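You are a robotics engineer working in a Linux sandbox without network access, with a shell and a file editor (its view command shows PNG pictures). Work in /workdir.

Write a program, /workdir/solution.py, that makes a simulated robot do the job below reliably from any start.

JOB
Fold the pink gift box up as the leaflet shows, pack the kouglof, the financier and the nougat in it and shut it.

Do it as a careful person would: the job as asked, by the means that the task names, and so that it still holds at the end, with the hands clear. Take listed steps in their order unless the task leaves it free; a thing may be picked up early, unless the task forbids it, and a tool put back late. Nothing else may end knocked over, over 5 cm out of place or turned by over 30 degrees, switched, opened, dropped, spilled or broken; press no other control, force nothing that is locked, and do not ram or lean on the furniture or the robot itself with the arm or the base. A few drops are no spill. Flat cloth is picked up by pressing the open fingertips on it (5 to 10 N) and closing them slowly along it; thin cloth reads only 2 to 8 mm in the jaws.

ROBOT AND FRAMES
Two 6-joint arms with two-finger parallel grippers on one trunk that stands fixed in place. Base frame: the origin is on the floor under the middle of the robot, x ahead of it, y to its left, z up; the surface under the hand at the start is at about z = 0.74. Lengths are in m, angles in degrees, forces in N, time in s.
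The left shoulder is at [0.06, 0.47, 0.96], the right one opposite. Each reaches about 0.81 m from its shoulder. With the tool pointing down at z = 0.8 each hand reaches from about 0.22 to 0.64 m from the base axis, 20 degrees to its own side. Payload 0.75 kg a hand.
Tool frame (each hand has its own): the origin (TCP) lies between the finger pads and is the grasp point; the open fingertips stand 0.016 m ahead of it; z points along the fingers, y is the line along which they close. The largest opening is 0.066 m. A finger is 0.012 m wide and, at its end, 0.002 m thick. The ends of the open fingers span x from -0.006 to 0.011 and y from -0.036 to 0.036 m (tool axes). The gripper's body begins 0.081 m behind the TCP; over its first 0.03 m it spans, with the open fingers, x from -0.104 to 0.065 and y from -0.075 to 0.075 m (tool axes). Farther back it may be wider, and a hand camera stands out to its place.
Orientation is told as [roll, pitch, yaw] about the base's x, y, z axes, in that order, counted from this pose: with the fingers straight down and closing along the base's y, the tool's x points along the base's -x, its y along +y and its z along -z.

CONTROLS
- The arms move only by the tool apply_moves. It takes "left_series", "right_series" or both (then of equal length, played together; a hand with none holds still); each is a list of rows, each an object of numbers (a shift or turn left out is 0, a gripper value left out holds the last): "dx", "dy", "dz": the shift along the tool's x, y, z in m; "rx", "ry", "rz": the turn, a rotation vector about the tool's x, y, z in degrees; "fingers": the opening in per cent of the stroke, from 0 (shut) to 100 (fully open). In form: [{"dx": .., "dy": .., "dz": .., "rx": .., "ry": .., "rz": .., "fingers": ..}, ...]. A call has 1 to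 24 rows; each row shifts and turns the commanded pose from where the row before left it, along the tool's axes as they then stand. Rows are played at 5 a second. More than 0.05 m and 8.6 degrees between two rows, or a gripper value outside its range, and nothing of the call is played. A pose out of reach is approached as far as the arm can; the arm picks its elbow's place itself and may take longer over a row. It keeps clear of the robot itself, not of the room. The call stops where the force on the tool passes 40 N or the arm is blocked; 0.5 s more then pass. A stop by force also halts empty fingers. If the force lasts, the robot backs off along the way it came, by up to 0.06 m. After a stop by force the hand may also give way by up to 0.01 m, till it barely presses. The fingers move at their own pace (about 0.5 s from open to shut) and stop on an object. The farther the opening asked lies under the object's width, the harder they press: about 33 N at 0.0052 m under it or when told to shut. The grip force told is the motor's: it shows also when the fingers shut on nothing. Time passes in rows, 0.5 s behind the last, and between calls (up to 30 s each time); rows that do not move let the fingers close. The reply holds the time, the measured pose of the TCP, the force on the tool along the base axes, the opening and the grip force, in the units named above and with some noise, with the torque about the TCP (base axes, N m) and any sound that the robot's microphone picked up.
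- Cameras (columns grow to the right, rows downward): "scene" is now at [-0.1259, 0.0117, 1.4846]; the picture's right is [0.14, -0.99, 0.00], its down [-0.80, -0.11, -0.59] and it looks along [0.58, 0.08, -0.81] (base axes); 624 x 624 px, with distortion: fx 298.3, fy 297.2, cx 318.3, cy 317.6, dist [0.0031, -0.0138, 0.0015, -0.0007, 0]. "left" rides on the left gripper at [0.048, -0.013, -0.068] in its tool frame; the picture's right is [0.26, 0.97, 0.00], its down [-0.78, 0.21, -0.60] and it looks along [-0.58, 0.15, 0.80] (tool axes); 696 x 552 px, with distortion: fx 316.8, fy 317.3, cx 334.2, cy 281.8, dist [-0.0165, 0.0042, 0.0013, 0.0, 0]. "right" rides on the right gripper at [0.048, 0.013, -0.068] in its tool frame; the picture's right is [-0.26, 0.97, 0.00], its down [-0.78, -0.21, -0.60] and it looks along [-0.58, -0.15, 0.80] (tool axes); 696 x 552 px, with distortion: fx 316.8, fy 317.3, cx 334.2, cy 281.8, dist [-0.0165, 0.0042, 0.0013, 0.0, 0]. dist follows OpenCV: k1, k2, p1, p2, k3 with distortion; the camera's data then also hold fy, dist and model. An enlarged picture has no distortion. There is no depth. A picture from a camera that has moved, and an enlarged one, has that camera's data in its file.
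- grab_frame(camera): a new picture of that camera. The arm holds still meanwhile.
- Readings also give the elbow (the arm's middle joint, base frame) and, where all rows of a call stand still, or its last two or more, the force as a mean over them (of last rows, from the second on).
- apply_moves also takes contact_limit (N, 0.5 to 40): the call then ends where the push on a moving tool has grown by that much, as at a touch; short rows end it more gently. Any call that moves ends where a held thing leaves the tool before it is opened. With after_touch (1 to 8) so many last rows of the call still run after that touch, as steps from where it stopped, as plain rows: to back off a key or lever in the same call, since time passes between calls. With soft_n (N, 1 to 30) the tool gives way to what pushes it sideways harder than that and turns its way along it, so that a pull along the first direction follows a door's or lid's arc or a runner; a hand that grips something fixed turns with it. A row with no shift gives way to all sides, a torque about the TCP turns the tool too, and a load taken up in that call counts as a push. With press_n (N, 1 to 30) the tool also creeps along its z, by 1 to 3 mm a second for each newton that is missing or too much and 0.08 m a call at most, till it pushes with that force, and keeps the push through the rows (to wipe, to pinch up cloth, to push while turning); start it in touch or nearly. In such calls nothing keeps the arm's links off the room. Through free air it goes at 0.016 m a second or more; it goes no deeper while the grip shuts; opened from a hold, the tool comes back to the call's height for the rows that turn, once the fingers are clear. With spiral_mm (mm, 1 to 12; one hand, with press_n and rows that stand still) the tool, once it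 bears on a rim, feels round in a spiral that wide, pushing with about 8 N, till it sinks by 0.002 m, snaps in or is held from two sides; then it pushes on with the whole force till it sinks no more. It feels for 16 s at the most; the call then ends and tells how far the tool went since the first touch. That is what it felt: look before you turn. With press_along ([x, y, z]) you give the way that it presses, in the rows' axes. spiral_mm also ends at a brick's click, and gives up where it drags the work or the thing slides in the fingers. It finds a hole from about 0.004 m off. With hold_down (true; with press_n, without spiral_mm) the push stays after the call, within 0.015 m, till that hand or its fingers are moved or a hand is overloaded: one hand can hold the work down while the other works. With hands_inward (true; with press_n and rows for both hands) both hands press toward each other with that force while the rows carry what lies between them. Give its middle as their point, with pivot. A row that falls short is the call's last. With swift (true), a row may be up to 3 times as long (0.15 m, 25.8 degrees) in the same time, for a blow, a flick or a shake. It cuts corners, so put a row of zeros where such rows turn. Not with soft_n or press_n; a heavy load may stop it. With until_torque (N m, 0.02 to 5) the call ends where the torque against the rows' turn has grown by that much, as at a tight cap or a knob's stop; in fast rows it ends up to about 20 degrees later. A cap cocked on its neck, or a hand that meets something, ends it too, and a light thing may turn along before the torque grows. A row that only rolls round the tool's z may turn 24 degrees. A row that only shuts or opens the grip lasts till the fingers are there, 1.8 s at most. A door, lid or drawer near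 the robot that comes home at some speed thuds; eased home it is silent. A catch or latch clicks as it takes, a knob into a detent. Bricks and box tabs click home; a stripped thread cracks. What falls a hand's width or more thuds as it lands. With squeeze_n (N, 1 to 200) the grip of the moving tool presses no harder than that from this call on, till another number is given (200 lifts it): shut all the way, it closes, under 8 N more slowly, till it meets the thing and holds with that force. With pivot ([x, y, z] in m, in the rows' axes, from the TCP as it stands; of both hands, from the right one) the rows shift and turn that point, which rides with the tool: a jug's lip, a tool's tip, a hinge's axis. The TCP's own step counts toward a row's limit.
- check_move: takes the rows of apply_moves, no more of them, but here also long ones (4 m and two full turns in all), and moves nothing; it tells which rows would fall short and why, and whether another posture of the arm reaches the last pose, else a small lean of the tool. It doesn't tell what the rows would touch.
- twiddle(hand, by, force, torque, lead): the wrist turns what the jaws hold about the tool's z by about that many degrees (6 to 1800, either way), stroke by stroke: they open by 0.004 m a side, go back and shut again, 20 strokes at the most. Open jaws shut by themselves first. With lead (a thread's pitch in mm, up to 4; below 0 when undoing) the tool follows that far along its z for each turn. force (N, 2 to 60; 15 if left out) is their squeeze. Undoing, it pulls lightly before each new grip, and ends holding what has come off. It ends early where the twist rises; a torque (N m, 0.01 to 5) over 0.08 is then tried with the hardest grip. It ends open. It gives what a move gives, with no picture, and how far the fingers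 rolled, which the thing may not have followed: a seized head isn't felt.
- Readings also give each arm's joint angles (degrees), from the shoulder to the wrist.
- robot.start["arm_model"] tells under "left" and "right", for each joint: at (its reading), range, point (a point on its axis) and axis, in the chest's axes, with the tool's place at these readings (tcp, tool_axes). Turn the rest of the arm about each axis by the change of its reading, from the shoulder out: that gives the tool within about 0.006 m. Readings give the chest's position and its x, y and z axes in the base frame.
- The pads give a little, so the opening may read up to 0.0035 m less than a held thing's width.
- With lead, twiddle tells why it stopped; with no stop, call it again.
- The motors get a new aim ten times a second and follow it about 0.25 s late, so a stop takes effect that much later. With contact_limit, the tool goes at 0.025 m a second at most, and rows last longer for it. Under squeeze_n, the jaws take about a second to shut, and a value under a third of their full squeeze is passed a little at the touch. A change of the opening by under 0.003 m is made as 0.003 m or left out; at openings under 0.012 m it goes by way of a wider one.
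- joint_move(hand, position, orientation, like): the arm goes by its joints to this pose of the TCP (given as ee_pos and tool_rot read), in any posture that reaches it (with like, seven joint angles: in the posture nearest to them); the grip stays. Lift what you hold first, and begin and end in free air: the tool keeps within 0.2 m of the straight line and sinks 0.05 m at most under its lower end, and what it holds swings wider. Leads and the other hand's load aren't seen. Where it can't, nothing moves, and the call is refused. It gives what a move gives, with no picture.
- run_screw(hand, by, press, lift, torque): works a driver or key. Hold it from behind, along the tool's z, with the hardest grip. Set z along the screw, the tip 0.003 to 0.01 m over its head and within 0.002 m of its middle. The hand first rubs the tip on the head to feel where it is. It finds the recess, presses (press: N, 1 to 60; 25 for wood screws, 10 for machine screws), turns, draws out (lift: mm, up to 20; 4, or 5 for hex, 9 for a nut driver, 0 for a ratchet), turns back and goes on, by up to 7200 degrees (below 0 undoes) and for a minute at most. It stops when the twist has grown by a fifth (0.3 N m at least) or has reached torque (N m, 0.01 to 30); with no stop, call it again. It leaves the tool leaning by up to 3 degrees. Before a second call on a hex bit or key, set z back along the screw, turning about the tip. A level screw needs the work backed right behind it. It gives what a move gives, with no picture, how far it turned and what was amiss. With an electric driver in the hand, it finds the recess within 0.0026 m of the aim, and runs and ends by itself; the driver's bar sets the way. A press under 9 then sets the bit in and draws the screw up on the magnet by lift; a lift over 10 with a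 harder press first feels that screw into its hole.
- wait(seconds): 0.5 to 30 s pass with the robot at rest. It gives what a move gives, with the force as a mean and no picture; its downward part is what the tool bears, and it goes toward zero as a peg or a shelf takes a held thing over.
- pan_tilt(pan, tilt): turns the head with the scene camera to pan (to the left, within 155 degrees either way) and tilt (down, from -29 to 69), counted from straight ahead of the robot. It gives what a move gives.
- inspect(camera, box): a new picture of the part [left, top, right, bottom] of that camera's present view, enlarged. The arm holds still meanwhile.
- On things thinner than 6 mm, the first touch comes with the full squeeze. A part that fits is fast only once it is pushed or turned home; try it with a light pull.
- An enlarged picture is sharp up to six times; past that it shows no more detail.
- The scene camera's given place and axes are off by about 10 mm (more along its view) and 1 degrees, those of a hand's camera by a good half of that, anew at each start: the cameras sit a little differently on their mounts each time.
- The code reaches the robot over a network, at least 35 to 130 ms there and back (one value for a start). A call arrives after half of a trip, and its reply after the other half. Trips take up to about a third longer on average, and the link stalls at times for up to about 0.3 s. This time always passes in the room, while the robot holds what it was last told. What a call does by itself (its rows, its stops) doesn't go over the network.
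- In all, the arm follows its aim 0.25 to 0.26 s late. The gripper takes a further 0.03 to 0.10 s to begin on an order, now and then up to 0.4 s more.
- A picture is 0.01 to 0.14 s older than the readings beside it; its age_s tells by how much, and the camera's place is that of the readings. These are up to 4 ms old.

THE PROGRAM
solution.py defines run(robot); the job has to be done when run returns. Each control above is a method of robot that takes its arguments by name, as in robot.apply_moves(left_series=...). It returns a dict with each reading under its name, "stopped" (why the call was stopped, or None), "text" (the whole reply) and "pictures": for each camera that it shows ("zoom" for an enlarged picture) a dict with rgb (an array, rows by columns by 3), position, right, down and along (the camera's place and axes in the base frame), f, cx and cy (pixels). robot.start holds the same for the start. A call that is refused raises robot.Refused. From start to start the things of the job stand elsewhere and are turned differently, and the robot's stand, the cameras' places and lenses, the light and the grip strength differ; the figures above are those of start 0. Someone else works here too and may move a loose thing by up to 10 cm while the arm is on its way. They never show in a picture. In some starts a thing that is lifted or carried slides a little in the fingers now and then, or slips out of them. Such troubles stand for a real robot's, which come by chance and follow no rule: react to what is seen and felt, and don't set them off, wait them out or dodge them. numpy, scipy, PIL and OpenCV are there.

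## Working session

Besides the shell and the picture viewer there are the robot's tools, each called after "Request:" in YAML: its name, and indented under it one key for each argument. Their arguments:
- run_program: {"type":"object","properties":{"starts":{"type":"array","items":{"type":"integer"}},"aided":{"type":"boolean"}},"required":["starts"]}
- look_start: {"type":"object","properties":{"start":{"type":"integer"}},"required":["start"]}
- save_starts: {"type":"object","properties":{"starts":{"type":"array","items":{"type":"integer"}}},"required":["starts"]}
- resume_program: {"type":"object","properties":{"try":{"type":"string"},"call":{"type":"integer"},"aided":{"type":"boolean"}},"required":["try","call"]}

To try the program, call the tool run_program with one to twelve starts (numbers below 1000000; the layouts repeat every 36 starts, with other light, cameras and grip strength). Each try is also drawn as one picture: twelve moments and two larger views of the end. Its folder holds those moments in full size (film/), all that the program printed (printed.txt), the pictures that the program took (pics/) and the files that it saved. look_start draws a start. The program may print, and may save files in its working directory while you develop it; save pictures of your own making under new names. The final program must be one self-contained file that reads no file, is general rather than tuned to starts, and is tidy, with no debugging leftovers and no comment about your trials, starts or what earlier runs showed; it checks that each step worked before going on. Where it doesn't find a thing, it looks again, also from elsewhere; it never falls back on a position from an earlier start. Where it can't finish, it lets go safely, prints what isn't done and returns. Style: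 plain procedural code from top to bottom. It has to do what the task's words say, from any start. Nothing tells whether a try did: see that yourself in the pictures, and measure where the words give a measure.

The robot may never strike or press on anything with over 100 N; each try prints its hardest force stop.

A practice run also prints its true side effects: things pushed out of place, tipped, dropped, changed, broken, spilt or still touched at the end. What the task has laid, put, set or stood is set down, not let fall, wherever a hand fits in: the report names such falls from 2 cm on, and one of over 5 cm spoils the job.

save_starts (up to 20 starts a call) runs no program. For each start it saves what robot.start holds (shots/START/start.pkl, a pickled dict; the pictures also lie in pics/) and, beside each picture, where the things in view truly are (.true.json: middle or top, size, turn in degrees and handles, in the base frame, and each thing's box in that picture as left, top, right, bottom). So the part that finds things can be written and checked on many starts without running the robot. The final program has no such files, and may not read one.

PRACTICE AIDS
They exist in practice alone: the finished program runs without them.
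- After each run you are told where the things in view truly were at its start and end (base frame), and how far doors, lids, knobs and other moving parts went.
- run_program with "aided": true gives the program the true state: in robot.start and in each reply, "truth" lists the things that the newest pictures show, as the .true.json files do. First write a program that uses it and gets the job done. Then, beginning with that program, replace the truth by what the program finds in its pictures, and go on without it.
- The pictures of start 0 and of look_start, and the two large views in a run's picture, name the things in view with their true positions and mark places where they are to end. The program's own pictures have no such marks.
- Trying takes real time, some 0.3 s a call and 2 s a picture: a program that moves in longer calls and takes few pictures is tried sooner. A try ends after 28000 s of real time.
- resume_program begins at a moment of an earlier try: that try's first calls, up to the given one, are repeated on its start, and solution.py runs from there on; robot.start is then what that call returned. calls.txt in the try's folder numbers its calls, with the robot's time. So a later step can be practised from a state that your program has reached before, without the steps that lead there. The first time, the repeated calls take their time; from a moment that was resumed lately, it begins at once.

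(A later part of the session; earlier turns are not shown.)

```bash
cd /workdir/src; cat b_see.py bz_things.py
```

```text
# ---------------------------------------------------------------- box model

def panel_table():
    """Each panel's parent, a point on its hinge, the way it points and its outline, on the flat blank."""
    def mirrored(half):
        return half + [(-u, v) for u, v in reversed(half)]

    panels = {
        "floor": (None, (0, 0), (0, 1), mirrored([(108.2, -51.5), (108.2, 51.5)])),
        "front": ("floor", (0, -51.5), (0, -1),
                  mirrored([(4, -98.6), (9, -102.5), (11, -108.8), (105.3, -108.8), (105.3, -51.5)])),
        "back": ("floor", (0, 51.5), (0, 1), mirrored([(105.3, 51.5), (105.3, 109.3)])),
        "lid": ("back", (0, 109.3), (0, 1), mirrored([(97.3, 109.3), (97.3, 209)])),
        "flap": ("lid", (0, 209), (0, 1),
                 mirrored([(92.2, 209), (92.2, 238), (89.5, 249), (82, 257.5), (70, 260.8)])),
    }
    ear = [(105.3, 54.3), (148.5, 54.3), (152.5, 58), (152.5, 91), (127.3, 105.2), (105.3, 106.7)]
    wing = [(97.3, 111.5), (105, 113), (117, 119.5), (130, 132.5), (145.7, 154.5), (145.7, 185.5), (97.3, 202)]
    for side, s in (("left", -1), ("right", 1)):
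        for name, parent, hinge, outline in (
                ("front ear", "front", 105.3, [(u, -v) for u, v in reversed(ear)]),
                ("back ear", "back", 105.3, ear),
                ("wing", "lid", 97.3, wing),
                ("outer", "floor", 108.2, [(108.2, -52.5), (166.3, -52.5), (166.3, 52.5), (108.2, 52.5)]),
                ("top", side + " outer", 166.3, [(166.3, -48.5), (173.2, -48.5), (173.2, 48.5), (166.3, 48.5)]),
                ("inner", side + " top", 173.2, [(173.2, -48.3), (229, -46), (229, -9.5), (231.5, -9.5),
                                                 (231.5, 9.5), (229, 9.5), (229, 46), (173.2, 48.3)])):
            panels[side + " " + name] = (parent, (s * hinge, 0), (s, 0), [(s * u, v) for u, v in outline[::s]])
    return {name: SimpleNamespace(parent=parent, hinge=vec(*hinge, CARD / 2), outward=vec(*outward, 0),
                                  outline=np.array([(u, v, CARD / 2) for u, v in outline]))
            for name, (parent, hinge, outward, outline) in panels.items()}


PANELS = panel_table()
HINGES = list(PANELS)[1:]


def placements(box):
    """For each panel, the rotation and shift that take it from the flat blank into the room."""
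    placed = {"floor": (turn(Z, box["yaw"]), vec(box["x"], box["y"], TABLE))}
    for name in HINGES:
        panel = PANELS[name]
        axes, shift = placed[panel.parent]
        fold = turn(vec(panel.outward[1], -panel.outward[0], 0), box[name])
        placed[name] = axes @ fold, shift + axes @ (panel.hinge - fold @ panel.hinge)
    return placed


def flat_box(x, y, yaw):
    return {"x": x, "y": y, "yaw": yaw, **dict.fromkeys(HINGES, 0.0)}


def corners(box):
    return [PANELS[name].outline @ axes.T + shift for name, (axes, shift) in placements(box).items()]


def at(u, v, z):
    """A point of the box frame, in the room."""
    return vec(state.box["x"], state.box["y"], TABLE) + along(u, v, z)


def along(u, v, z):
    """A direction of the box frame, in the room."""
    return turn(Z, state.box["yaw"]) @ vec(u, v, z)


def silhouette(outlines, shape):
    mask = np.zeros(shape[:2], np.uint8)
    for outline in outlines:
        cv2.fillPoly(mask, [np.round(outline * 8).astype(np.int32)], 1, shift=3)
    return mask


PANEL_MAPS = np.array([silhouette([2 * panel.outline[:, :2] + 540], (1080, 1080)) for panel in PANELS.values()], bool)


def on_panel(number, points):
    """Whether points of the flat blank lie on a panel."""
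    cells = np.clip(np.round(2 * points[..., :2] + 540), 0, 1079).astype(int)
    return PANEL_MAPS[number, cells[..., 1], cells[..., 0]]


def border_samples(spacing=5.0):
    """Points on the panels' borders: their panel's number, place and outward direction on the flat blank."""
    samples = []
    for number, panel in enumerate(PANELS.values()):
        for a, b in zip(panel.outline, np.roll(panel.outline, -1, axis=0)):
            count, normal = int(np.linalg.norm(b - a) / spacing), unit(np.cross(b - a, Z))
            normal *= -1 if on_panel(number, (a + b) / 2 + normal) else 1
            samples += [(number, *(a + (b - a) * (i + 0.5) / count), *normal) for i in range(count)]
    samples = np.array(samples)
    return samples[:, 0].astype(int), samples[:, 1:4], samples[:, 4:]


BORDER_PANEL, BORDER_POINT, BORDER_NORMAL = border_samples()
BORDER_CUT = ~np.any([on_panel(number, BORDER_POINT + BORDER_NORMAL) for number in range(len(PANELS))], axis=0)


def stacked(box):
    return [np.array(part) for part in zip(*placements(box).values())]


def border(box, eye, chosen=slice(None)):
    """Border points on the faces that look toward `eye`, with the outward direction and the face's normal at each."""
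    axes, shifts = (part[BORDER_PANEL[chosen]] for part in stacked(box))
    points = np.einsum("nij,nj->ni", axes, BORDER_POINT[chosen]) + shifts
    faces = axes[:, :, 2] * np.sign(np.sum((eye - points) * axes[:, :, 2], axis=1, keepdims=True))
    return points + faces * CARD / 2, np.einsum("nij,nj->ni", axes, BORDER_NORMAL[chosen]), faces


def first_hit(box, eye, points):
    """The share of the way from the eye to each point at which the line of sight meets the card."""
    axes, shifts = stacked(box)
    origins, rays = np.einsum("pi,pij->pj", eye - shifts, axes)[:, None], (points - eye) @ axes
    shares = (CARD / 2 - origins[..., 2]) / (rays[..., 2] + 1e-9)
    hits = on_panel(np.arange(len(axes))[:, None], origins + rays * shares[..., None])
    return np.where(hits, shares, np.inf).min(0)


# ---------------------------------------------------------------- pictures

def colour_maps(rgb):
    """For each pixel: how surely it is the card's pink, and whether it is the robot's grey."""
    red, green, blue = np.moveaxis(np.log(rgb + 8), -1, 0)
    tint = blue - green + 0.75 * (red - green)
    wood = tint[(rgb[..., 0] > 0.6 * np.percentile(rgb[..., 0], 90)) & (tint > -0.28)]
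    contrast = np.clip((262 - rgb[..., 1]) / 45, 0.3, 1)
    level = (np.percentile(wood, 12) + 0.02) * contrast if wood.size else 0
    grey = (red - blue < np.interp(rgb[..., 0], (70, 130), (0.36, 0.05))) & (rgb[..., 1] < 215)
    return np.dstack([np.clip((tint - level - 0.05 * contrast) / (0.13 * contrast), 0, 1) * ~grey, grey]).astype(np.float32)


def as_view(picture, camera):
    """A picture with its lens and told place; for a hand's camera also its place in the tool."""
    left, _, right = np.linalg.svd(np.array([picture["right"], picture["down"], picture["along"]]).T)
    rgb = cv2.GaussianBlur(picture["rgb"].astype(np.float32), (0, 0), 0.7)
    view = SimpleNamespace(camera=camera, rgb=rgb, colours=colour_maps(rgb), told=(1000 * np.array(picture["position"]), left @ right),
                           focal=vec(picture["f"], picture.get("fy", picture["f"])),
                           centre=vec(picture["cx"], picture["cy"]), dist=picture.get("dist", [0] * 5))
    if camera in HANDS:
        point, axes = read_pose(camera)
        view.joints = read_joints(camera)
        view.told = axes.T @ (view.told[0] - point), axes.T @ view.told[1]
    view.pose = camera_pose(view)
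    return view


def camera_pose(view, mount=None, offset=None):
    mount = state.mounts[view.camera] if mount is None else mount
    point, axes = view.told[0] + view.told[1] @ mount[3:], view.told[1] @ turn(mount[:3], 1)
    if view.camera not in HANDS:
        return point, axes
    tips, tool = forward(view.camera, view.joints + (state.arms[view.camera].offset if offset is None else offset))
    return tips + tool @ point, tool @ axes


def project(view, points, pose=None):
    origin, axes = pose or view.pose
    local = (points - origin) @ axes
    x, y = np.moveaxis(np.clip(local[..., :2] / np.maximum(local[..., 2:], 1), -1.8, 1.8), -1, 0)
    k1, k2, p1, p2, k3 = view.dist
    r2 = np.minimum(x * x + y * y, 2.4)
    gain = 1 + k1 * r2 + k2 * r2 ** 2 + k3 * r2 ** 3
    return view.centre + view.focal * np.stack([x * gain + 2 * p1 * x * y + p2 * (r2 + 2 * x * x),
                                                y * gain + p1 * (r2 + 2 * y * y) + 2 * p2 * x * y], -1)


def sample(image, pixels):
    pixels = pixels.astype(np.float32)
    return cv2.remap(image, pixels[..., 0], pixels[..., 1], cv2.INTER_LINEAR, borderMode=cv2.BORDER_CONSTANT)


def photograph(camera):
    return as_view(call("grab_frame", camera=camera)["pictures"][camera], camera)


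def close_up(points, margin=25):
    """An enlarged picture of the head camera that holds these points."""
    pixels = project(state.overview, np.asarray(points))
    low, high = pixels.min(0), pixels.max(0)
    size = state.overview.rgb.shape[0]
    half = int(min(max(52, (high - low).max() / 2 + margin / 3), size / 2 - 1))
    u, v = np.clip((low + high) / 2, half, size - half).astype(int).tolist()
    reply = call("inspect", camera="scene", box=[u - half, v - half, u + half, v + half])
    return as_view(reply["pictures"]["zoom"], "scene")


def search(view, box, reach, turns, cell=4.0):
    """The shift and turn on the table that lay the box's silhouette best on the pink in a picture."""
    eye, size = view.pose[0], int(310 / cell)
    span = int(reach / cell) + size
    grid = np.arange(-span, span + 1) * cell
    gx, gy = np.meshgrid(box["x"] + grid, box["y"] + grid)
    pixels = project(view, np.dstack([gx, gy, np.full_like(gx, TABLE + CARD)]))
    score = sample(2 * view.colours[..., 0] + view.colours[..., 1] - 1, pixels)
    found = []
    for yaw in box["yaw"] + np.asarray(turns):
        shadows = [eye[:2] + (c[:, :2] - eye[:2]) * (eye[2] - TABLE - CARD) / (eye[2] - c[:, 2:])
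                   for c in corners({**box, "yaw": yaw})]
        inside = silhouette([(s - (box["x"], box["y"])) / cell + size for s in shadows], (2 * size + 1,) * 2)
        around = cv2.dilate(inside, np.ones((13, 13), np.uint8))
        template = 2 * inside.astype(np.float32) - around
        _, best, _, (i, j) = cv2.minMaxLoc(cv2.matchTemplate(score, template, cv2.TM_CCORR))
        found.append((best / around.sum(), grid[i + size], grid[j + size], yaw))
    quality, dx, dy, yaw = max(found)
    return {**box, "x": box["x"] + dx, "y": box["y"] + dy, "yaw": yaw}, quality


def expected_edges(view, box, pose=None):
    """Where the pink should be seen to end, at the table or at a cut face: sample numbers, pixels and normals."""
    pose = pose or view.pose
    points, outward, faces = border(box, pose[0])
    sight = (pose[0] - points) / np.linalg.norm(pose[0] - points, axis=1, keepdims=True)
    across = np.cross(sight, np.cross(outward, faces))
    across *= np.sign(np.sum(across * outward, axis=1, keepdims=True)) / np.linalg.norm(across, axis=1, keepdims=True)
    inner, near, far = first_hit(box, pose[0], np.r_[points - 2 * outward, points + 3 * across, points + 6 * across]).reshape(3, -1)
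    cut_face = BORDER_CUT & (np.sum(outward * sight, axis=1) > 0.45) & (near > 1)
    chosen = np.flatnonzero((inner > 1) & (np.sum(faces * sight, axis=1) > 0.12) & (cut_face | np.isinf(near) & np.isinf(far)))
    pixels = project(view, points[chosen], pose)
    tangents = project(view, (points + np.cross(outward, faces))[chosen], pose) - pixels
    normals = tangents[:, ::-1] * (1, -1) / (np.linalg.norm(tangents, axis=1, keepdims=True) + 1e-9)
    normals *= np.sign(np.sum(normals * (project(view, (points + across)[chosen], pose) - pixels), axis=1, keepdims=True))
    return chosen, pixels, normals


def edge_profiles(view, pixels, normals, reach):
    """Offsets along the normals, how clearly the pink ends at each, and whether the robot is in the way there."""
    offsets = np.arange(-reach - 3, reach + 3.1, 0.5)
    if not len(pixels):
        return offsets[6:-6], *np.zeros((2, 0, len(offsets) - 12))
    pink, grey = np.moveaxis(sample(view.colours, pixels[:, None] + normals[:, None] * offsets[:, None]), -1, 0)
    hidden = np.minimum(grey[:, 9:-3], grey[:, 12:])
    strength = (pink[:, :-12] + pink[:, 3:-9] + pink[:, 5:-7] - pink[:, 7:-5] - 2 * pink[:, 9:-3]) / 3
    return offsets[6:-6], np.maximum(strength, 0) * (1 - hidden), hidden


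def find_edges(view, box, reach, pose=None):
    """Where the pink ends near its expected edges: sample numbers, pixels and normals."""
    chosen, pixels, normals = expected_edges(view, box, pose)
    offsets, strength, _ = edge_profiles(view, pixels, normals, reach)
    best = np.argmax(strength - 0.3 * np.abs(offsets) / reach, axis=1)
    weights = np.maximum(strength - 0.3, 0) ** 2 * (np.abs(offsets - offsets[best, None]) < 2.2)
    found = weights.max(1) > 0.02
    shifts = weights[found] @ offsets / weights[found].sum(1)
    return chosen[found], pixels[found] + normals[found] * shifts[:, None], normals[found]


def agreement(view, box, reach=2):
    """The expected edges that the picture bears out, less a share of those that it belies."""
    _, strength, hidden = edge_profiles(view, *expected_edges(view, box)[1:], reach)
    return np.sum(strength.max(1, initial=0) - 0.35 * (1 - hidden.max(1, initial=0)))


def edge_errors(view, box, edges, pose=None):
    pose = pose or view.pose
    chosen, pixels, normals = edges
    return np.sum((project(view, border(box, pose[0], chosen)[0], pose) - pixels) * normals, axis=1)


def robust_fit(errors, spread, noise, guess=0):
    """Parameters, near zero by `spread`, that make the errors small; outliers count little."""
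    def residuals(x):
        e = errors(x * spread) / noise
        return np.r_[np.sign(e) * np.sqrt(np.log1p(e * e)), x]

    return least_squares(residuals, guess / spread, max_nfev=10, xtol=1e-3).x * spread


def fit_box(view, box, spreads, reaches=(14, 7, 4, 3)):
    """Fit the named entries of the box to a picture; also tell which border samples agree."""
    names, spread, start = list(spreads), vec(*spreads.values()), dict(box)

    def changed(x):
        return {**start, **{name: start[name] + d for name, d in zip(names, x)}}

    x = np.zeros(len(names))
    for reach in reaches:
        edges = find_edges(view, changed(x), reach)
        if len(edges[0]) < 12:
            return start, []
        x = robust_fit(lambda x: edge_errors(view, changed(x), edges), spread, max(1.0, reach / 4), x)
    return changed(x), edges[0][np.abs(edge_errors(view, changed(x), edges)) < 1.5]


def read_box(view, box, loose):
    """The box as a picture shows it.  The hinges named in `loose` may be anywhere within their ranges."""
    spreads = {"x": 6, "y": 6, "yaw": 3, **{name: 1.5 for name in HINGES if abs(box[name]) > 1.5}}
    box = fit_box(view, box, {"x": 6, "y": 6, "yaw": 3}, (14, 7))[0]
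    for name, (low, high) in loose.items():
        box = max(({**box, name: angle} for angle in np.arange(low, high + 1, 1.5)),
                  key=lambda b: agreement(view, b) - abs(b[name] - box[name]) / 40)
    return fit_box(view, box, {**spreads, **dict.fromkeys(loose, 4)}, (8, 4, 3))


def fit_camera(view, box, reaches):
    """The camera's pose as the flat blank's outline tells it, and the edges that tell so."""
    pose = view.pose
    for reach in reaches:
        edges = find_edges(view, box, reach, pose)
        if len(edges[0]) < 30:
            return None

        def changed(x, start=pose):
            return start[0] + x[3:], start[1] @ turn(x[:3], 1)

        pose = changed(robust_fit(lambda x: edge_errors(view, box, edges, changed(x)), vec(3, 3, 3, 15, 15, 15),
                                  max(0.7, reach / 5)))
    good = np.abs(edge_errors(view, box, edges, pose)) < 1.5
    return tuple(part[good] for part in edges) if good.sum() > max(30, 0.6 * len(good)) else None


# ---------------------------------------------------------------- the other things on the table

CAKES = {"financier": vec(56, 28, 18), "kouglof": vec(46, 46, 23), "nougat": vec(32, 32, 21)}
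DISH_TOP = TABLE + 4


def top_view(view, image, centre, reach, cell):
    """A level square about `centre` as an image shows it; its columns grow with x, its rows with y."""
    grid = cell * np.arange(-(reach // cell), reach // cell + 1)
    points = centre + np.dstack([*np.meshgrid(grid, grid), np.zeros((len(grid),) * 2)])
    return sample(image, project(view, points)), points


def rectangle(centre, length, width, yaw):
    return centre + np.array([(1, 1, 0), (1, -1, 0), (-1, -1, 0), (-1, 1, 0)]) * (length / 2, width / 2, 0) @ turn(Z, yaw).T


def slopes(image, blur):
    smooth = cv2.GaussianBlur(image.astype(np.float32), (0, 0), blur)
    return np.dstack(np.gradient(smooth))


def cake_pattern(name, yaw, cell):
    """The edges of a cake's top."""
    half = int(44 / cell)
    if name == "kouglof":
        radius = cell * np.hypot(*np.mgrid[-half:half + 1, -half:half + 1])
        shape = np.interp(radius, (5, 8, 15, 21), (-1.5, 1, 1, 0))
    else:
        shape = silhouette([rectangle(0, *(CAKES[name][:2] - 1), yaw)[:, :2] / cell + half], (2 * half + 1,) * 2)
    edges = slopes(shape, 1)
    return edges / np.linalg.norm(edges, axis=2).sum()


def match_cake(view, name, near, reach):
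    """The cake in a picture, within `reach` of a place: how well it matches (up to 1), its foot and its yaw."""
    height, cell = CAKES[name][2], 1 if reach < 60 else 2
    rgb, points = top_view(view, view.rgb, near + Z * height, reach + 44, cell)
    red, green, blue = np.moveaxis(np.log(rgb + 25), -1, 0)
    edges = slopes(4 * (green - red) if name == "financier" else np.minimum(green, blue), 1.2 / cell) / cell
    edges /= np.maximum(np.linalg.norm(edges, axis=2, keepdims=True), 0.025)
    found, half = [], int(44 / cell)
    for yaw in range(0, {"financier": 180, "kouglof": 1, "nougat": 90}[name], 3 * cell):
        _, best, _, (i, j) = cv2.minMaxLoc(cv2.matchTemplate(edges, cake_pattern(name, yaw, cell), cv2.TM_CCORR))
        found.append(SimpleNamespace(quality=best, foot=points[j + half, i + half] - Z * height, yaw=yaw))
    return max(found, key=lambda cake: cake.quality)


def largest_patch(mask, points):
    """The table points of a mask's largest connected part, thin lines left out."""
    count, labels, stats, _ = cv2.connectedComponentsWithStats(cv2.morphologyEx(np.uint8(mask), cv2.MORPH_OPEN, np.ones((5, 5))))
    return points[labels == 1 + np.argmax(stats[1:, cv2.CC_STAT_AREA])] if count > 1 else np.zeros((0, 3))


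def filled(centre, length, width, yaw, spacing=12):
    """Points that cover a level rectangle."""
    sides = [np.linspace(-size / 2, size / 2, 2 + int(size / spacing)) for size in (length, width)]
    return centre + np.array(list(itertools.product(*sides, [0]))) @ turn(Z, yaw).T


def bounding_rectangle(points, height):
    centre, size, yaw = cv2.minAreaRect(points[:, :2].astype(np.float32))
    return vec(*centre, TABLE + height), *size, yaw


def survey_table():
    """Find the dish, the slate and the leaflet, which the box and the hands have to keep clear of."""
    for _ in range(3):
        view = state.overview = photograph("scene")
        layers, points = top_view(view, np.dstack([view.rgb, view.colours[..., 0]]), vec(450, 100, TABLE), 560, 3)
        red, green, blue = np.moveaxis(np.log(layers[..., :3] + 8), -1, 0)
        x, y = points[..., 0], points[..., 1]
        table = (x > 215) & (x < 740)
        tint = blue - green + 0.5 * (red - green)
        dish = largest_patch(table & (y < 150) & (tint < np.median(tint[table]) - 0.22) & (red > np.median(red[table]) - 0.3), points)
        if len(dish) * 9 > 12000:
            break
    else:
        raise Trouble("the cake dish is not in sight")
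    centre, length, width, yaw = bounding_rectangle(dish, 5)
    state.dish = np.r_[filled(centre, length + 4, width + 4, yaw), filled(centre + 20 * Z, length - 50, width - 50, yaw)]
    state.fixtures = np.zeros((0, 3))
    slate = largest_patch((x > 290) & (x < 660) & (y > 300) & (red < np.median(red[table]) - 0.3), points)
    if len(slate):
        slate = slate[slate[:, 1] < slate[:, 1].min() + 50]
        state.fixtures = filled(vec(slate[:, 0].mean() - 10, slate[:, 1].min() + 40, TABLE + 5), 310, 84, 0)
    blank = silhouette([(c[:, :2] - points[0, 0, :2]) / 3 for c in corners(state.box)], x.shape)
    drawings = (layers[..., 3] > 0.9) & (x > 500) & (y > -200) & (y < slate[:, 1].min(initial=600) - 30)
    drawings &= ~cv2.dilate(blank, np.ones((7, 7))).astype(bool)
    drawings = points[cv2.erode(np.uint8(drawings), np.ones((9, 9))) > 0]
    state.leaflet = drawings[:, 0].min() - 28 if len(drawings) else 700
    across = drawings[drawings[:, 0] < state.leaflet + 140, 1] if len(drawings) else vec(0, 300)
    sheet = [(state.leaflet + 0.2 * z, y, TABLE + z) for y in np.arange(across.min() - 40, across.max() + 50, 15)
             for z in range(0, 281, 20)]
    state.fixtures = np.r_[state.fixtures, sheet]
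    state.obstacles = np.r_[state.fixtures, state.dish]


def support(view, box):
    """How much of the outline that should be in sight a picture bears out, up to 1."""
    _, strength, hidden = edge_profiles(view, *expected_edges(view, box)[1:], 2)
    return np.sum(strength.max(1, initial=0) > 0.35) / (8 + np.sum(1 - hidden.max(1, initial=0)))


def look(loose=None):
    """Bring the box's model up to date; `loose` gives the range of each hinge that may have turned far."""
    def read(guess):
        view = close_up(np.vstack(corners(guess)), 60)
        box = read_box(view, guess, loose or {})[0]
        return support(view, box), box

    quality, box = read(state.box)
    if quality < 0.6:
        moved = search(photograph("scene"), box, 130, range(-40, 41, 4))[0]
        quality, box = max((quality + 0.1, box), read(moved), key=lambda reading: reading[0])
    if quality < 0.25:
        raise Trouble("the box is not in sight")
    state.box, state.support = box, quality
```

```bash
cd /workdir/src; cat c_cal.py cy_station.py cz_room.py d_ops.py
```

```text
# ---------------------------------------------------------------- calibration

MOUNT_SPREAD = {"scene": vec(1, 1, 1, 8, 8, 12), "left": vec(0.6, 0.6, 0.6, 4, 4, 6), "right": vec(0.6, 0.6, 0.6, 4, 4, 6)}
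OFFSET_SPREAD = vec(1.5, 1.5, 1.5, 3, 3, 3)


def park_key(hand):
    return key((270, 430 * HANDS[hand], 985), TOOL_DOWN, OPEN)


def find_blank():
    """Look for the flat blank on the whole table."""
    for _ in range(3):
        state.overview = photograph("scene")
        box, quality = search(state.overview, flat_box(360, 160, -90), 260, range(-180, 180, 4))
        if quality > 0.3:
            return box
    raise Trouble("the flat box is not in sight")


def survey_poses(hand, count):
    """Poses, as unlike as may be, from which a hand's camera looks down on the blank."""
    far = max(540, max(c[:, 0].max() for c in corners(state.box)) - 20)
    found = []
    for (u, v), height, azimuth, tilt, spin in itertools.product(
            ((-130, 50), (0, 110), (130, 50), (-150, -30), (150, -30)), (95, 165), range(0, 360, 45), (12, 30, 46), range(0, 360, 45)):
        axes = tool_axes(direction(azimuth, tilt), direction(spin, 90))
        look = axes @ unit((-0.3, 0, 0.95))
        if look[2] > -0.78:
            continue
        pose = at(u, v, 0) + look * height / look[2], axes
        wrist = pose[0] - axes @ WRIST_TO_TIPS
        q = inverse(hand, pose)
        if (reachable(hand, pose, 14) and abs(q[3]) < 95 and q[4] > 25 and pose[0][0] > 235
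                and max(wrist[0], pose[0][0] + 60) + 50 < far and np.linalg.norm(wrist - shoulder(hand)) > 260):
            found.append(q)
    if len(found) < 3 * count:
        raise Trouble("the %s hand cannot look at the blank" % hand)
    found = np.array(found)
    scaled = found / (25, 35, 60, 35, 35, 90)
    picked = [np.argmin(np.abs(scaled - np.median(scaled, axis=0)).sum(1))]
    while len(picked) < count:
        picked.append(np.argmax(np.linalg.norm(scaled[:, None] - scaled[picked], axis=2).min(1)))
    return [forward(hand, q) for q in sorted(found[picked], key=lambda q: q[5] + q[3] / 2)]


def adjust(shots):
    """Fit the joints' offsets, the cameras' mounts and the blank's place to all edges seen so far."""
    cameras, boxes = list(state.mounts), list({id(box): box for _, box, _ in shots}.values())
    spread = np.r_[np.concatenate([MOUNT_SPREAD[c] for c in cameras]), OFFSET_SPREAD, OFFSET_SPREAD,
                   np.tile((30, 30, 4), len(boxes))]
    starts = [vec(box["x"], box["y"], box["yaw"]) for box in boxes]

    def apply(x):
        state.mounts = dict(zip(cameras, x[:18].reshape(3, 6)))
        for hand, offset in zip(HANDS, x[18:30].reshape(2, 6)):
            state.arms[hand].offset = offset
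        for box, start, change in zip(boxes, starts, x[30:].reshape(-1, 3)):
            box["x"], box["y"], box["yaw"] = start + change
        for view, _, _ in shots:
            view.pose = camera_pose(view)

    def errors(x):
        apply(x)
        return np.concatenate([edge_errors(*shot) for shot in shots])

    rough = least_squares(lambda x: np.r_[errors(x * spread) / 3, x], np.zeros(len(spread)), loss="soft_l1",
                          max_nfev=25).x
    apply(least_squares(lambda x: np.r_[errors(x * spread) / 1.5, x / 2], rough, loss="cauchy", max_nfev=25).x * spread)


def survey_shot(view, box):
    """Match one picture with the flat blank, though its camera's place is known only roughly."""
    told = view.pose
    seen, _ = search(view, box, 70, range(-12, 13, 2))
    back = turn(Z, box["yaw"] - seen["yaw"])
    view.pose = back @ (told[0] - (seen["x"], seen["y"], 0)) + (box["x"], box["y"], 0), back @ told[1]
    edges = fit_camera(view, box, (24, 14, 8, 4, 3))
    view.pose = told
    return edges and (view, box, edges)


def calibrate(hand):
    """Learn where the hand really is from how its camera sees the flat blank."""
    for _ in range(3):
        box = state.box = find_blank()
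        shots = [survey_shot(close_up(np.vstack(corners(box))), box)]
        for pose in survey_poses(hand, 8):
            play({hand: swing(hand, key(*pose, OPEN)) + [key(*pose, OPEN)]})
            shots.append(survey_shot(photograph(hand), box))
        play({hand: swing(hand, park_key(hand))})
        shots = [shot for shot in shots if shot]
        if len(shots) > 4 and spread_of(place(find_blank()) - place(box)) < 17:
            break
    else:
        raise Trouble("the %s hand's camera does not make out the flat box" % hand)
    state.shots += shots
    commanded = {name: inverse(name, arm.aim) - arm.offset for name, arm in state.arms.items()}
    adjust(state.shots)
    state.box, state.overview.pose = dict(box), camera_pose(state.overview)
    for name, arm in state.arms.items():
        arm.joints = commanded[name] + arm.offset
        arm.aim = forward(name, arm.joints)


def begin(robot):
    state.robot, state.reading, state.shots = robot, robot.start, []
    state.arms = {hand: new_arm(hand) for hand in HANDS}
    state.mounts = {camera: np.zeros(6) for camera in MOUNT_SPREAD}
    play({hand: swing(hand, park_key(hand)) for hand in HANDS})
    call("pan_tilt", pan=10, tilt=53)


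# ---------------------------------------------------------------- room for the box

def place(box=None):
    return vec(*[(box or state.box)[name] for name in ("x", "y", "yaw")])


def spread_of(change):
    """How far a change of place moves the box's ends."""
    return np.hypot(*change[:2]) + 2.5 * abs(change[2])


def clearances(places):
    """For each place, how far the low parts of the box would be from the other things."""
    points = border({**state.box, "x": 0, "y": 0, "yaw": 0}, 2000 * Z)[0][::2]
    low = points[points[:, 2] < TABLE + 28] @ (1, 1j, 0)
    places = np.asarray(places)
    moved = low * np.exp(1j * np.radians(places[:, 2:])) + places @ [[1], [1j], [0]]
    ground = cKDTree(state.obstacles[state.obstacles[:, 2] < TABLE + 10, :2])
    return np.minimum(ground.query(np.dstack([moved.real, moved.imag]), distance_upper_bound=30)[0].min(1), 30)


def station(wish, weights, brink=65):
    """The place (x, y, yaw) nearest to the wished one at which the box lies clear of the other things.

    Its middle keeps `brink` behind where the blank first lay, since the table may end there.
    """
    changes = np.array(list(itertools.product(range(-40, 61, 10), range(-80, 221, 10), range(-15, 16, 5))))
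    places = wish + changes
    costs = (np.linalg.norm(changes * weights, axis=1) + 30 * np.maximum(16 - clearances(places), 0)
             + 5 * np.maximum(min(wish[0], state.front_edge + brink) - places[:, 0], 0))
    return places[np.argmin(costs)]


def route(goal):
    """Places along a short way from the box's present place to `goal` that passes the other things."""
    start, routes = place(), []
    least = min(14, clearances([start])[0])
    for dx, dy, share in itertools.product((0, -25, 25, -50, 50), (0, -25, 25, -50, 50, 90), (0.5, 0.1, 0.9)):
        via = start + (goal - start) * (0.5, 0.5, share) + (dx, dy, 0)
        way = np.r_[np.linspace(start, via, 7), np.linspace(via, goal, 7)[1:]]
        cost = np.hypot(dx, dy) + 20 * abs(share - 0.5) + 15 * np.sum(np.maximum(least - clearances(way), 0))
        routes.append((cost, len(routes), way))
    return min(routes)[2]


def carried(waypoint, start, end):
    """A waypoint as it moves with the box from one place to another."""
    rotation = turn(Z, end[2] - start[2])
    return key(vec(*end[:2], 0) + rotation @ (waypoint.pose[0] - (*start[:2], 0)), rotation @ waypoint.pose[1],
               waypoint.opening, waypoint.push)


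# ---------------------------------------------------------------- room for the hands

HAND_BLOCKS = np.array([((-34, -75, -116), (27, 75, -97)), ((-108, -21, -151), (-34, 21, -112)),
                        ((28, -23, -100), (66, 23, -60)), ((-35, -35, -250), (35, 35, -116)),
                        ((-25, -30, -97), (22, 30, -60))], float)
HAND_POINTS = np.concatenate([list(itertools.product(*[np.linspace(a, b, 2 + int((b - a) / 22)) for a, b in zip(*block)]))
                              for block in HAND_BLOCKS] + [[(0, 0, -depth) for depth in range(20, 60, 10)]])
PLATFORM = vec(170, 833)  # the front and the top of the robot's stand


def panel_points(number, panel, spacing=9):
    outline = panel.outline[:, :2].astype(np.float32)
    grid = itertools.product(*[np.arange(low + 4, high, spacing) for low, high in zip(outline.min(0), outline.max(0))])
    inside = [(u, v, CARD / 2) for u, v in grid if cv2.pointPolygonTest(outline, (float(u), float(v)), False) > 0]
    return np.array(inside + list(BORDER_POINT[BORDER_PANEL == number]))


PANEL_POINTS = {name: panel_points(number, panel) for number, (name, panel) in enumerate(PANELS.items())}


def box_points(folds=None, ignore=()):
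    placed = placements({**state.box, **(folds or {})})
    return np.concatenate([PANEL_POINTS[name] @ axes.T + shift for name, (axes, shift) in placed.items()
                           if name not in ignore])


def hand_points(pose):
    return pose[0] + HAND_POINTS @ pose[1].T


def distance_to_hand(waypoint, points, tips=0):
    """How near the points come to the hand, leaving out the fingers' last `tips` mm."""
    local = (points - waypoint.pose[0]) @ waypoint.pose[1]
    local = local[np.sum((local + 120 * Z) ** 2, axis=1) < 170 ** 2]
    depth, opening = -local[:, 2], OPEN if waypoint.opening is None else waypoint.opening
    taper = np.clip(depth, 0, 71)
    fingers = np.column_stack([np.abs(local[:, 0] + taper / 20) - TIP_HALF_WIDTH - 0.31 * taper,
                               np.abs(np.abs(local[:, 1]) - opening / 2 - 1 - taper / 5) - 1 - taper / 5,
                               np.maximum(tips - depth, depth - 97)])
    outside = np.concatenate([np.maximum(HAND_BLOCKS[:4, :1] - local, local - HAND_BLOCKS[:4, 1:]), [fingers]])
    return np.min(np.linalg.norm(np.maximum(outside, 0), axis=2) + np.minimum(outside.max(2), 0), initial=40)


def distance_to_cake(waypoint, points):
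    """How near the points come to a cake in the fingers."""
    if not state.carrying:
        return np.inf
    apart = points - waypoint.pose[0]
    return np.maximum(np.hypot(*apart.T[:2]) - 34, np.abs(apart[:, 2] - 7) - 12).min()


def margins(hand, waypoint, cloud, tips):
    """What is left to the joints' limits and to all that the hand might hit; 15 is ample."""
    q = np.nan_to_num(inverse(hand, waypoint.pose) - state.arms[hand].offset, nan=-200)
    body = hand_points(waypoint.pose)
    other = hand_points(state.arms["left" if hand == "right" else "right"].aim)
    room = np.r_[np.minimum(q - JOINT_LOW, JOINT_HIGH - q) * (1, 2, 1, 1, 1, 1),
                 np.maximum(body[:, 0] - PLATFORM[0], body[:, 2] - PLATFORM[1]).min() - 8,
                 body[:, 2].min() - TABLE - 5,
                 distance_to_hand(waypoint, state.obstacles, tips) - 6]
    if cloud is None:
        return room
    return np.r_[room, distance_to_hand(waypoint, other) - 12,
                 min(distance_to_hand(waypoint, cloud, tips) * 1.2, distance_to_cake(waypoint, cloud))]


def strain(hand, waypoints, cloud, tips=22):
    """Zero for waypoints with ample room; it grows as they come near a limit or a thing."""
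    least = np.min([margins(hand, waypoint, cloud, tips) for waypoint in waypoints], axis=0)
    jumps = np.diff([inverse(hand, waypoint.pose) for waypoint in waypoints], axis=0)
    return (np.sum(np.maximum(15 - least, 0) ** 2)
            + 1000 * (np.any(least[:6] < (0, 0, 0, 40, 6, 0)) or np.any(np.abs(jumps) > 140)))


def easiest(hand, plan, *choices, ignore=(), folds=None, moving=False):
    """The choices for which plan(*choices) gives the waypoints with the most room; earlier ones are preferred.

    With `moving`, the box goes along with the hand from the second waypoint on.
    """
    def cost(waypoints):
        if moving:
            return strain(hand, waypoints[:2], cloud) + strain(hand, waypoints[2:], None)
        return strain(hand, waypoints, cloud)

    cloud = box_points(folds, ignore)
    options = list(itertools.product(*choices))
    strains = [cost(plan(*option)) + 8 * rank / len(options) for rank, option in enumerate(options)]
    return options[int(np.argmin(strains))]


def travel(hand, goal):
    """Go to a waypoint through free air, over or around whatever is in the way."""
    start, cloud, routes = here(hand), box_points(), []
    for rise, toward, bow in ((0, 0, 0), (0, 40, 0), (0, 0, 60), (0, 0, 120), (40, 0, 0), (40, 0, 100), (50, 50, 0),
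                              (100, 0, 0), (100, 100, 0), (150, 60, 0), (170, 170, 0), (230, 0, 0)):
        top = max(start.pose[0][2], goal.pose[0][2]) + rise
        way = [key(k.pose[0] + Z * (top - k.pose[0][2]) * (rise > 0) + vec(-0.3, 0.4 * HANDS[hand], 0) * toward
                   * (k.pose[0][0] > 300), k.pose[1], goal.opening) for k in (start, goal)]
        if bow:
            point, axes = forward(hand, np.nan_to_num(inverse(hand, way[0].pose) + inverse(hand, way[1].pose)) / 2)
            way.insert(1, key((point[0] - bow, point[1], top), axes, goal.opening))
        if all(reachable(hand, k.pose) for k in (*way, goal)):
            rows = [row for a, b in zip([start] + way, way + [goal]) for row in joint_rows(hand, a, b)] or [goal]
            routes.append((strain(hand, rows, cloud, 0) + 2 * len(rows), len(routes), rows))
    if not routes:
        raise Trouble("the %s arm does not reach %s" % (hand, np.round(goal.pose[0])))
    play({hand: min(routes)[2]})


# ---------------------------------------------------------------- touching the box

TIP_HALF_WIDTH = 6.25


def stance(azimuth, tilt, camera):
    """Tool axes in the box frame: the shaft leans by `tilt` toward `azimuth`, and the camera is toward the azimuth `camera`."""
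    shaft = along(*direction(azimuth, tilt))
    return tool_axes(shaft, np.cross(-shaft, along(*direction(camera, 90))))


def backed(goal, length=0, height=0):
    """The waypoint drawn back along the tool and lifted."""
    return key(goal.pose[0] - goal.pose[1][:, 2] * length + Z * height, goal.pose[1], goal.opening)


def arrive(hand, goal, length=0, height=90):
    """Go to a waypoint at the box; unless the box is held, see first that it is still in its place."""
    travel(hand, backed(goal, length, height))
    if not state.holds:
        before = place()
        look()
        if spread_of(place() - before) > 12:
            raise Trouble("the box has been moved")
    move(hand, goal, step=20)
    settle(hand)


def lean(hand, newtons, drop=0):
    """Make the fingertips press down with this force."""
    arm = state.arms[hand]
    for _ in range(6):
        move(hand, key(arm.aim[0] - Z * drop, arm.aim[1], None, Z * (2 - newtons)), step=4)
        missing = newtons - (force(hand)[2] - arm.idle)
        if -0.3 * newtons < missing < 0.2 * newtons:
            return
        drop = 3 if missing > 0.8 * newtons else missing / 9
    if missing > 0.5 * newtons:
        raise Trouble("the %s hand finds no hold" % hand)


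def insist(hand, limit=12):
    """Push harder until the hand, held back by the card, has come to its waypoint."""
    arm = state.arms[hand]
    (point, axes), push, extra = arm.aim, arm.push, 0
    for _ in range(3):
        short = (point - actual(hand)[0]) @ unit(push)
        if short < 1 or extra == limit:
            return
        extra = min(limit, extra + 1.2 * short)
        move(hand, key(point + extra * unit(push), axes, None, push), step=4)


def touching(point, axes):
    """The waypoint at which the shut fingertips just touch a point from above."""
    return key(point + Z * TIP_HALF_WIDTH * abs(axes[2, 0]), axes, 0)


def press(hand, touch, newtons):
    """Set the shut fingertips down and lean on them."""
    arrive(hand, backed(touch, 0, 8), 70, 10)
    state.arms[hand].idle = force(hand)[2]
    state.holds[hand] = None
    lean(hand, newtons, 8)


def clear_hands():
    """Let go of the box and take both hands aside."""
    for hand in list(state.holds):
        move(hand, backed(here(hand), 0, 14), step=7)
        del state.holds[hand]
        move(hand, backed(here(hand), 65, 15))
    for hand in sorted(HANDS, key=lambda hand: -state.arms[hand].aim[0][2]):
        if distance(state.arms[hand].aim, park_key(hand).pose, 10, 10) > 1:
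            travel(hand, park_key(hand))


def hold(hand, u, v, newtons, azimuths, tilts, cameras):
    """Press the box on the table at a point of its floor, so that the other hand can work."""
    if state.holds.get(hand) == (u, v):
        return
    clear_hands()
    look()

    def plan(*how):
        touch = touching(at(u, v, CARD), stance(*how))
        return [backed(touch, 0, 3), backed(touch, 70, 18)]

    press(hand, touching(at(u, v, CARD), stance(*easiest(hand, plan, azimuths, tilts, cameras))), newtons)
    state.holds[hand] = u, v
    look()


def drag(way):
    """Slide the box along a way under the fingertips that press on it."""
    way = np.concatenate([np.linspace(a, b, 2 + int(spread_of(b - a) / 11))[1:] for a, b in zip(way, way[1:])])
    paths = {}
    for hand in state.holds:
        arm = state.arms[hand]
        start, load = key((*actual(hand)[0][:2], arm.aim[0][2]), arm.aim[1], 0), arm.push * Z
        track = [start] + [carried(start, place(), stop) for stop in way]
        paths[hand] = [key(*b.pose, 0, load - 0.48 * load[2] * unit(b.pose[0] - a.pose[0] + 1e-6 * X))
                       for a, b in zip(track, track[1:])]
        paths[hand] += [paths[hand][-1], key(*track[-1].pose, 0, load)]
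    play(paths)
    state.box.update(zip(("x", "y", "yaw"), way[-1]))
    look()


def slide(goal, spots):
    """Slide the box to a new place; `spots` gives, for each hand that is to press on it, the points (u, v) to choose from."""
    clear_hands()
    look()
    way = route(goal)
    for hand, points in spots.items():
        def touch(point, azimuth, tilt, camera):
            return touching(at(*point, CARD), stance(azimuth if hand == "right" else 180 - azimuth, tilt, camera))

        def plan(*how):
            return [backed(touch(*how), 70, 18)] + [carried(backed(touch(*how), 0, 3), place(), stop) for stop in way[::4]]

        tilts = (30, 40, 20, 46) if hand == "right" else (15, 25, 5)
        press(hand, touch(*easiest(hand, plan, points, (-20, 10, -45, 35), tilts, (-90, 90), moving=True)), 22)
    look()
    drag(np.r_[[place()], way[1:]])
    if len(spots) > 1 and spread_of(goal - place()) > 22:
        drag(np.array([place(), goal]))
    clear_hands()


def crease_frame(name, offset, camera, side=0, spin=0):
    """A function that gives waypoints in a plane across the crease between the floor and a wall.

    It takes a point (outward, up) from the crease, the elevation of the hand's shaft
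    over the outward direction, and which tip is there: -1 inner, 1 outer, 0 both.
    The shaft leans out of that plane by `side`, toward the side where the camera is.
    """
    panel = PANELS[name]
    outward, aside = along(*panel.outward), along(*direction(camera, 90))
    origin = at(*(panel.hinge[:2] + np.abs(panel.outward[1::-1]) * offset), CARD / 2)
    sign = np.sign(tool_axes(Z, outward)[:, 0] @ aside)

    def waypoint(place, elevation, opening, tip=0, push=(0, 0), width=None):
        shaft = outward * cos(elevation) + Z * sin(elevation)
        across = outward * sin(elevation) - Z * cos(elevation)
        point = (origin + outward * place[0] + Z * place[1] - across * tip * (width or opening) / 2
                 + shaft * TIP_HALF_WIDTH * abs(sin(side)))
        return key(point, tool_axes(shaft * cos(side) + aside * sin(side), sign * across) @ turn(Z, spin), opening,
                   outward * push[0] + Z * push[1])

    return waypoint


def polar(radius, angle):
    return radius * vec(cos(angle), sin(angle))


def steps(start, end, size):
    return np.linspace(start, end, math.ceil(abs(end - start) / size) + 1)[1:]


def chain_point(*links):
    """The end of a chain of panels, each given by its length and its angle to the one before."""
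    return sum(polar(length, angle) for (length, _), angle in zip(links, np.cumsum([a for _, a in links])))


def rest(seconds):
    call("wait", seconds=seconds)
```

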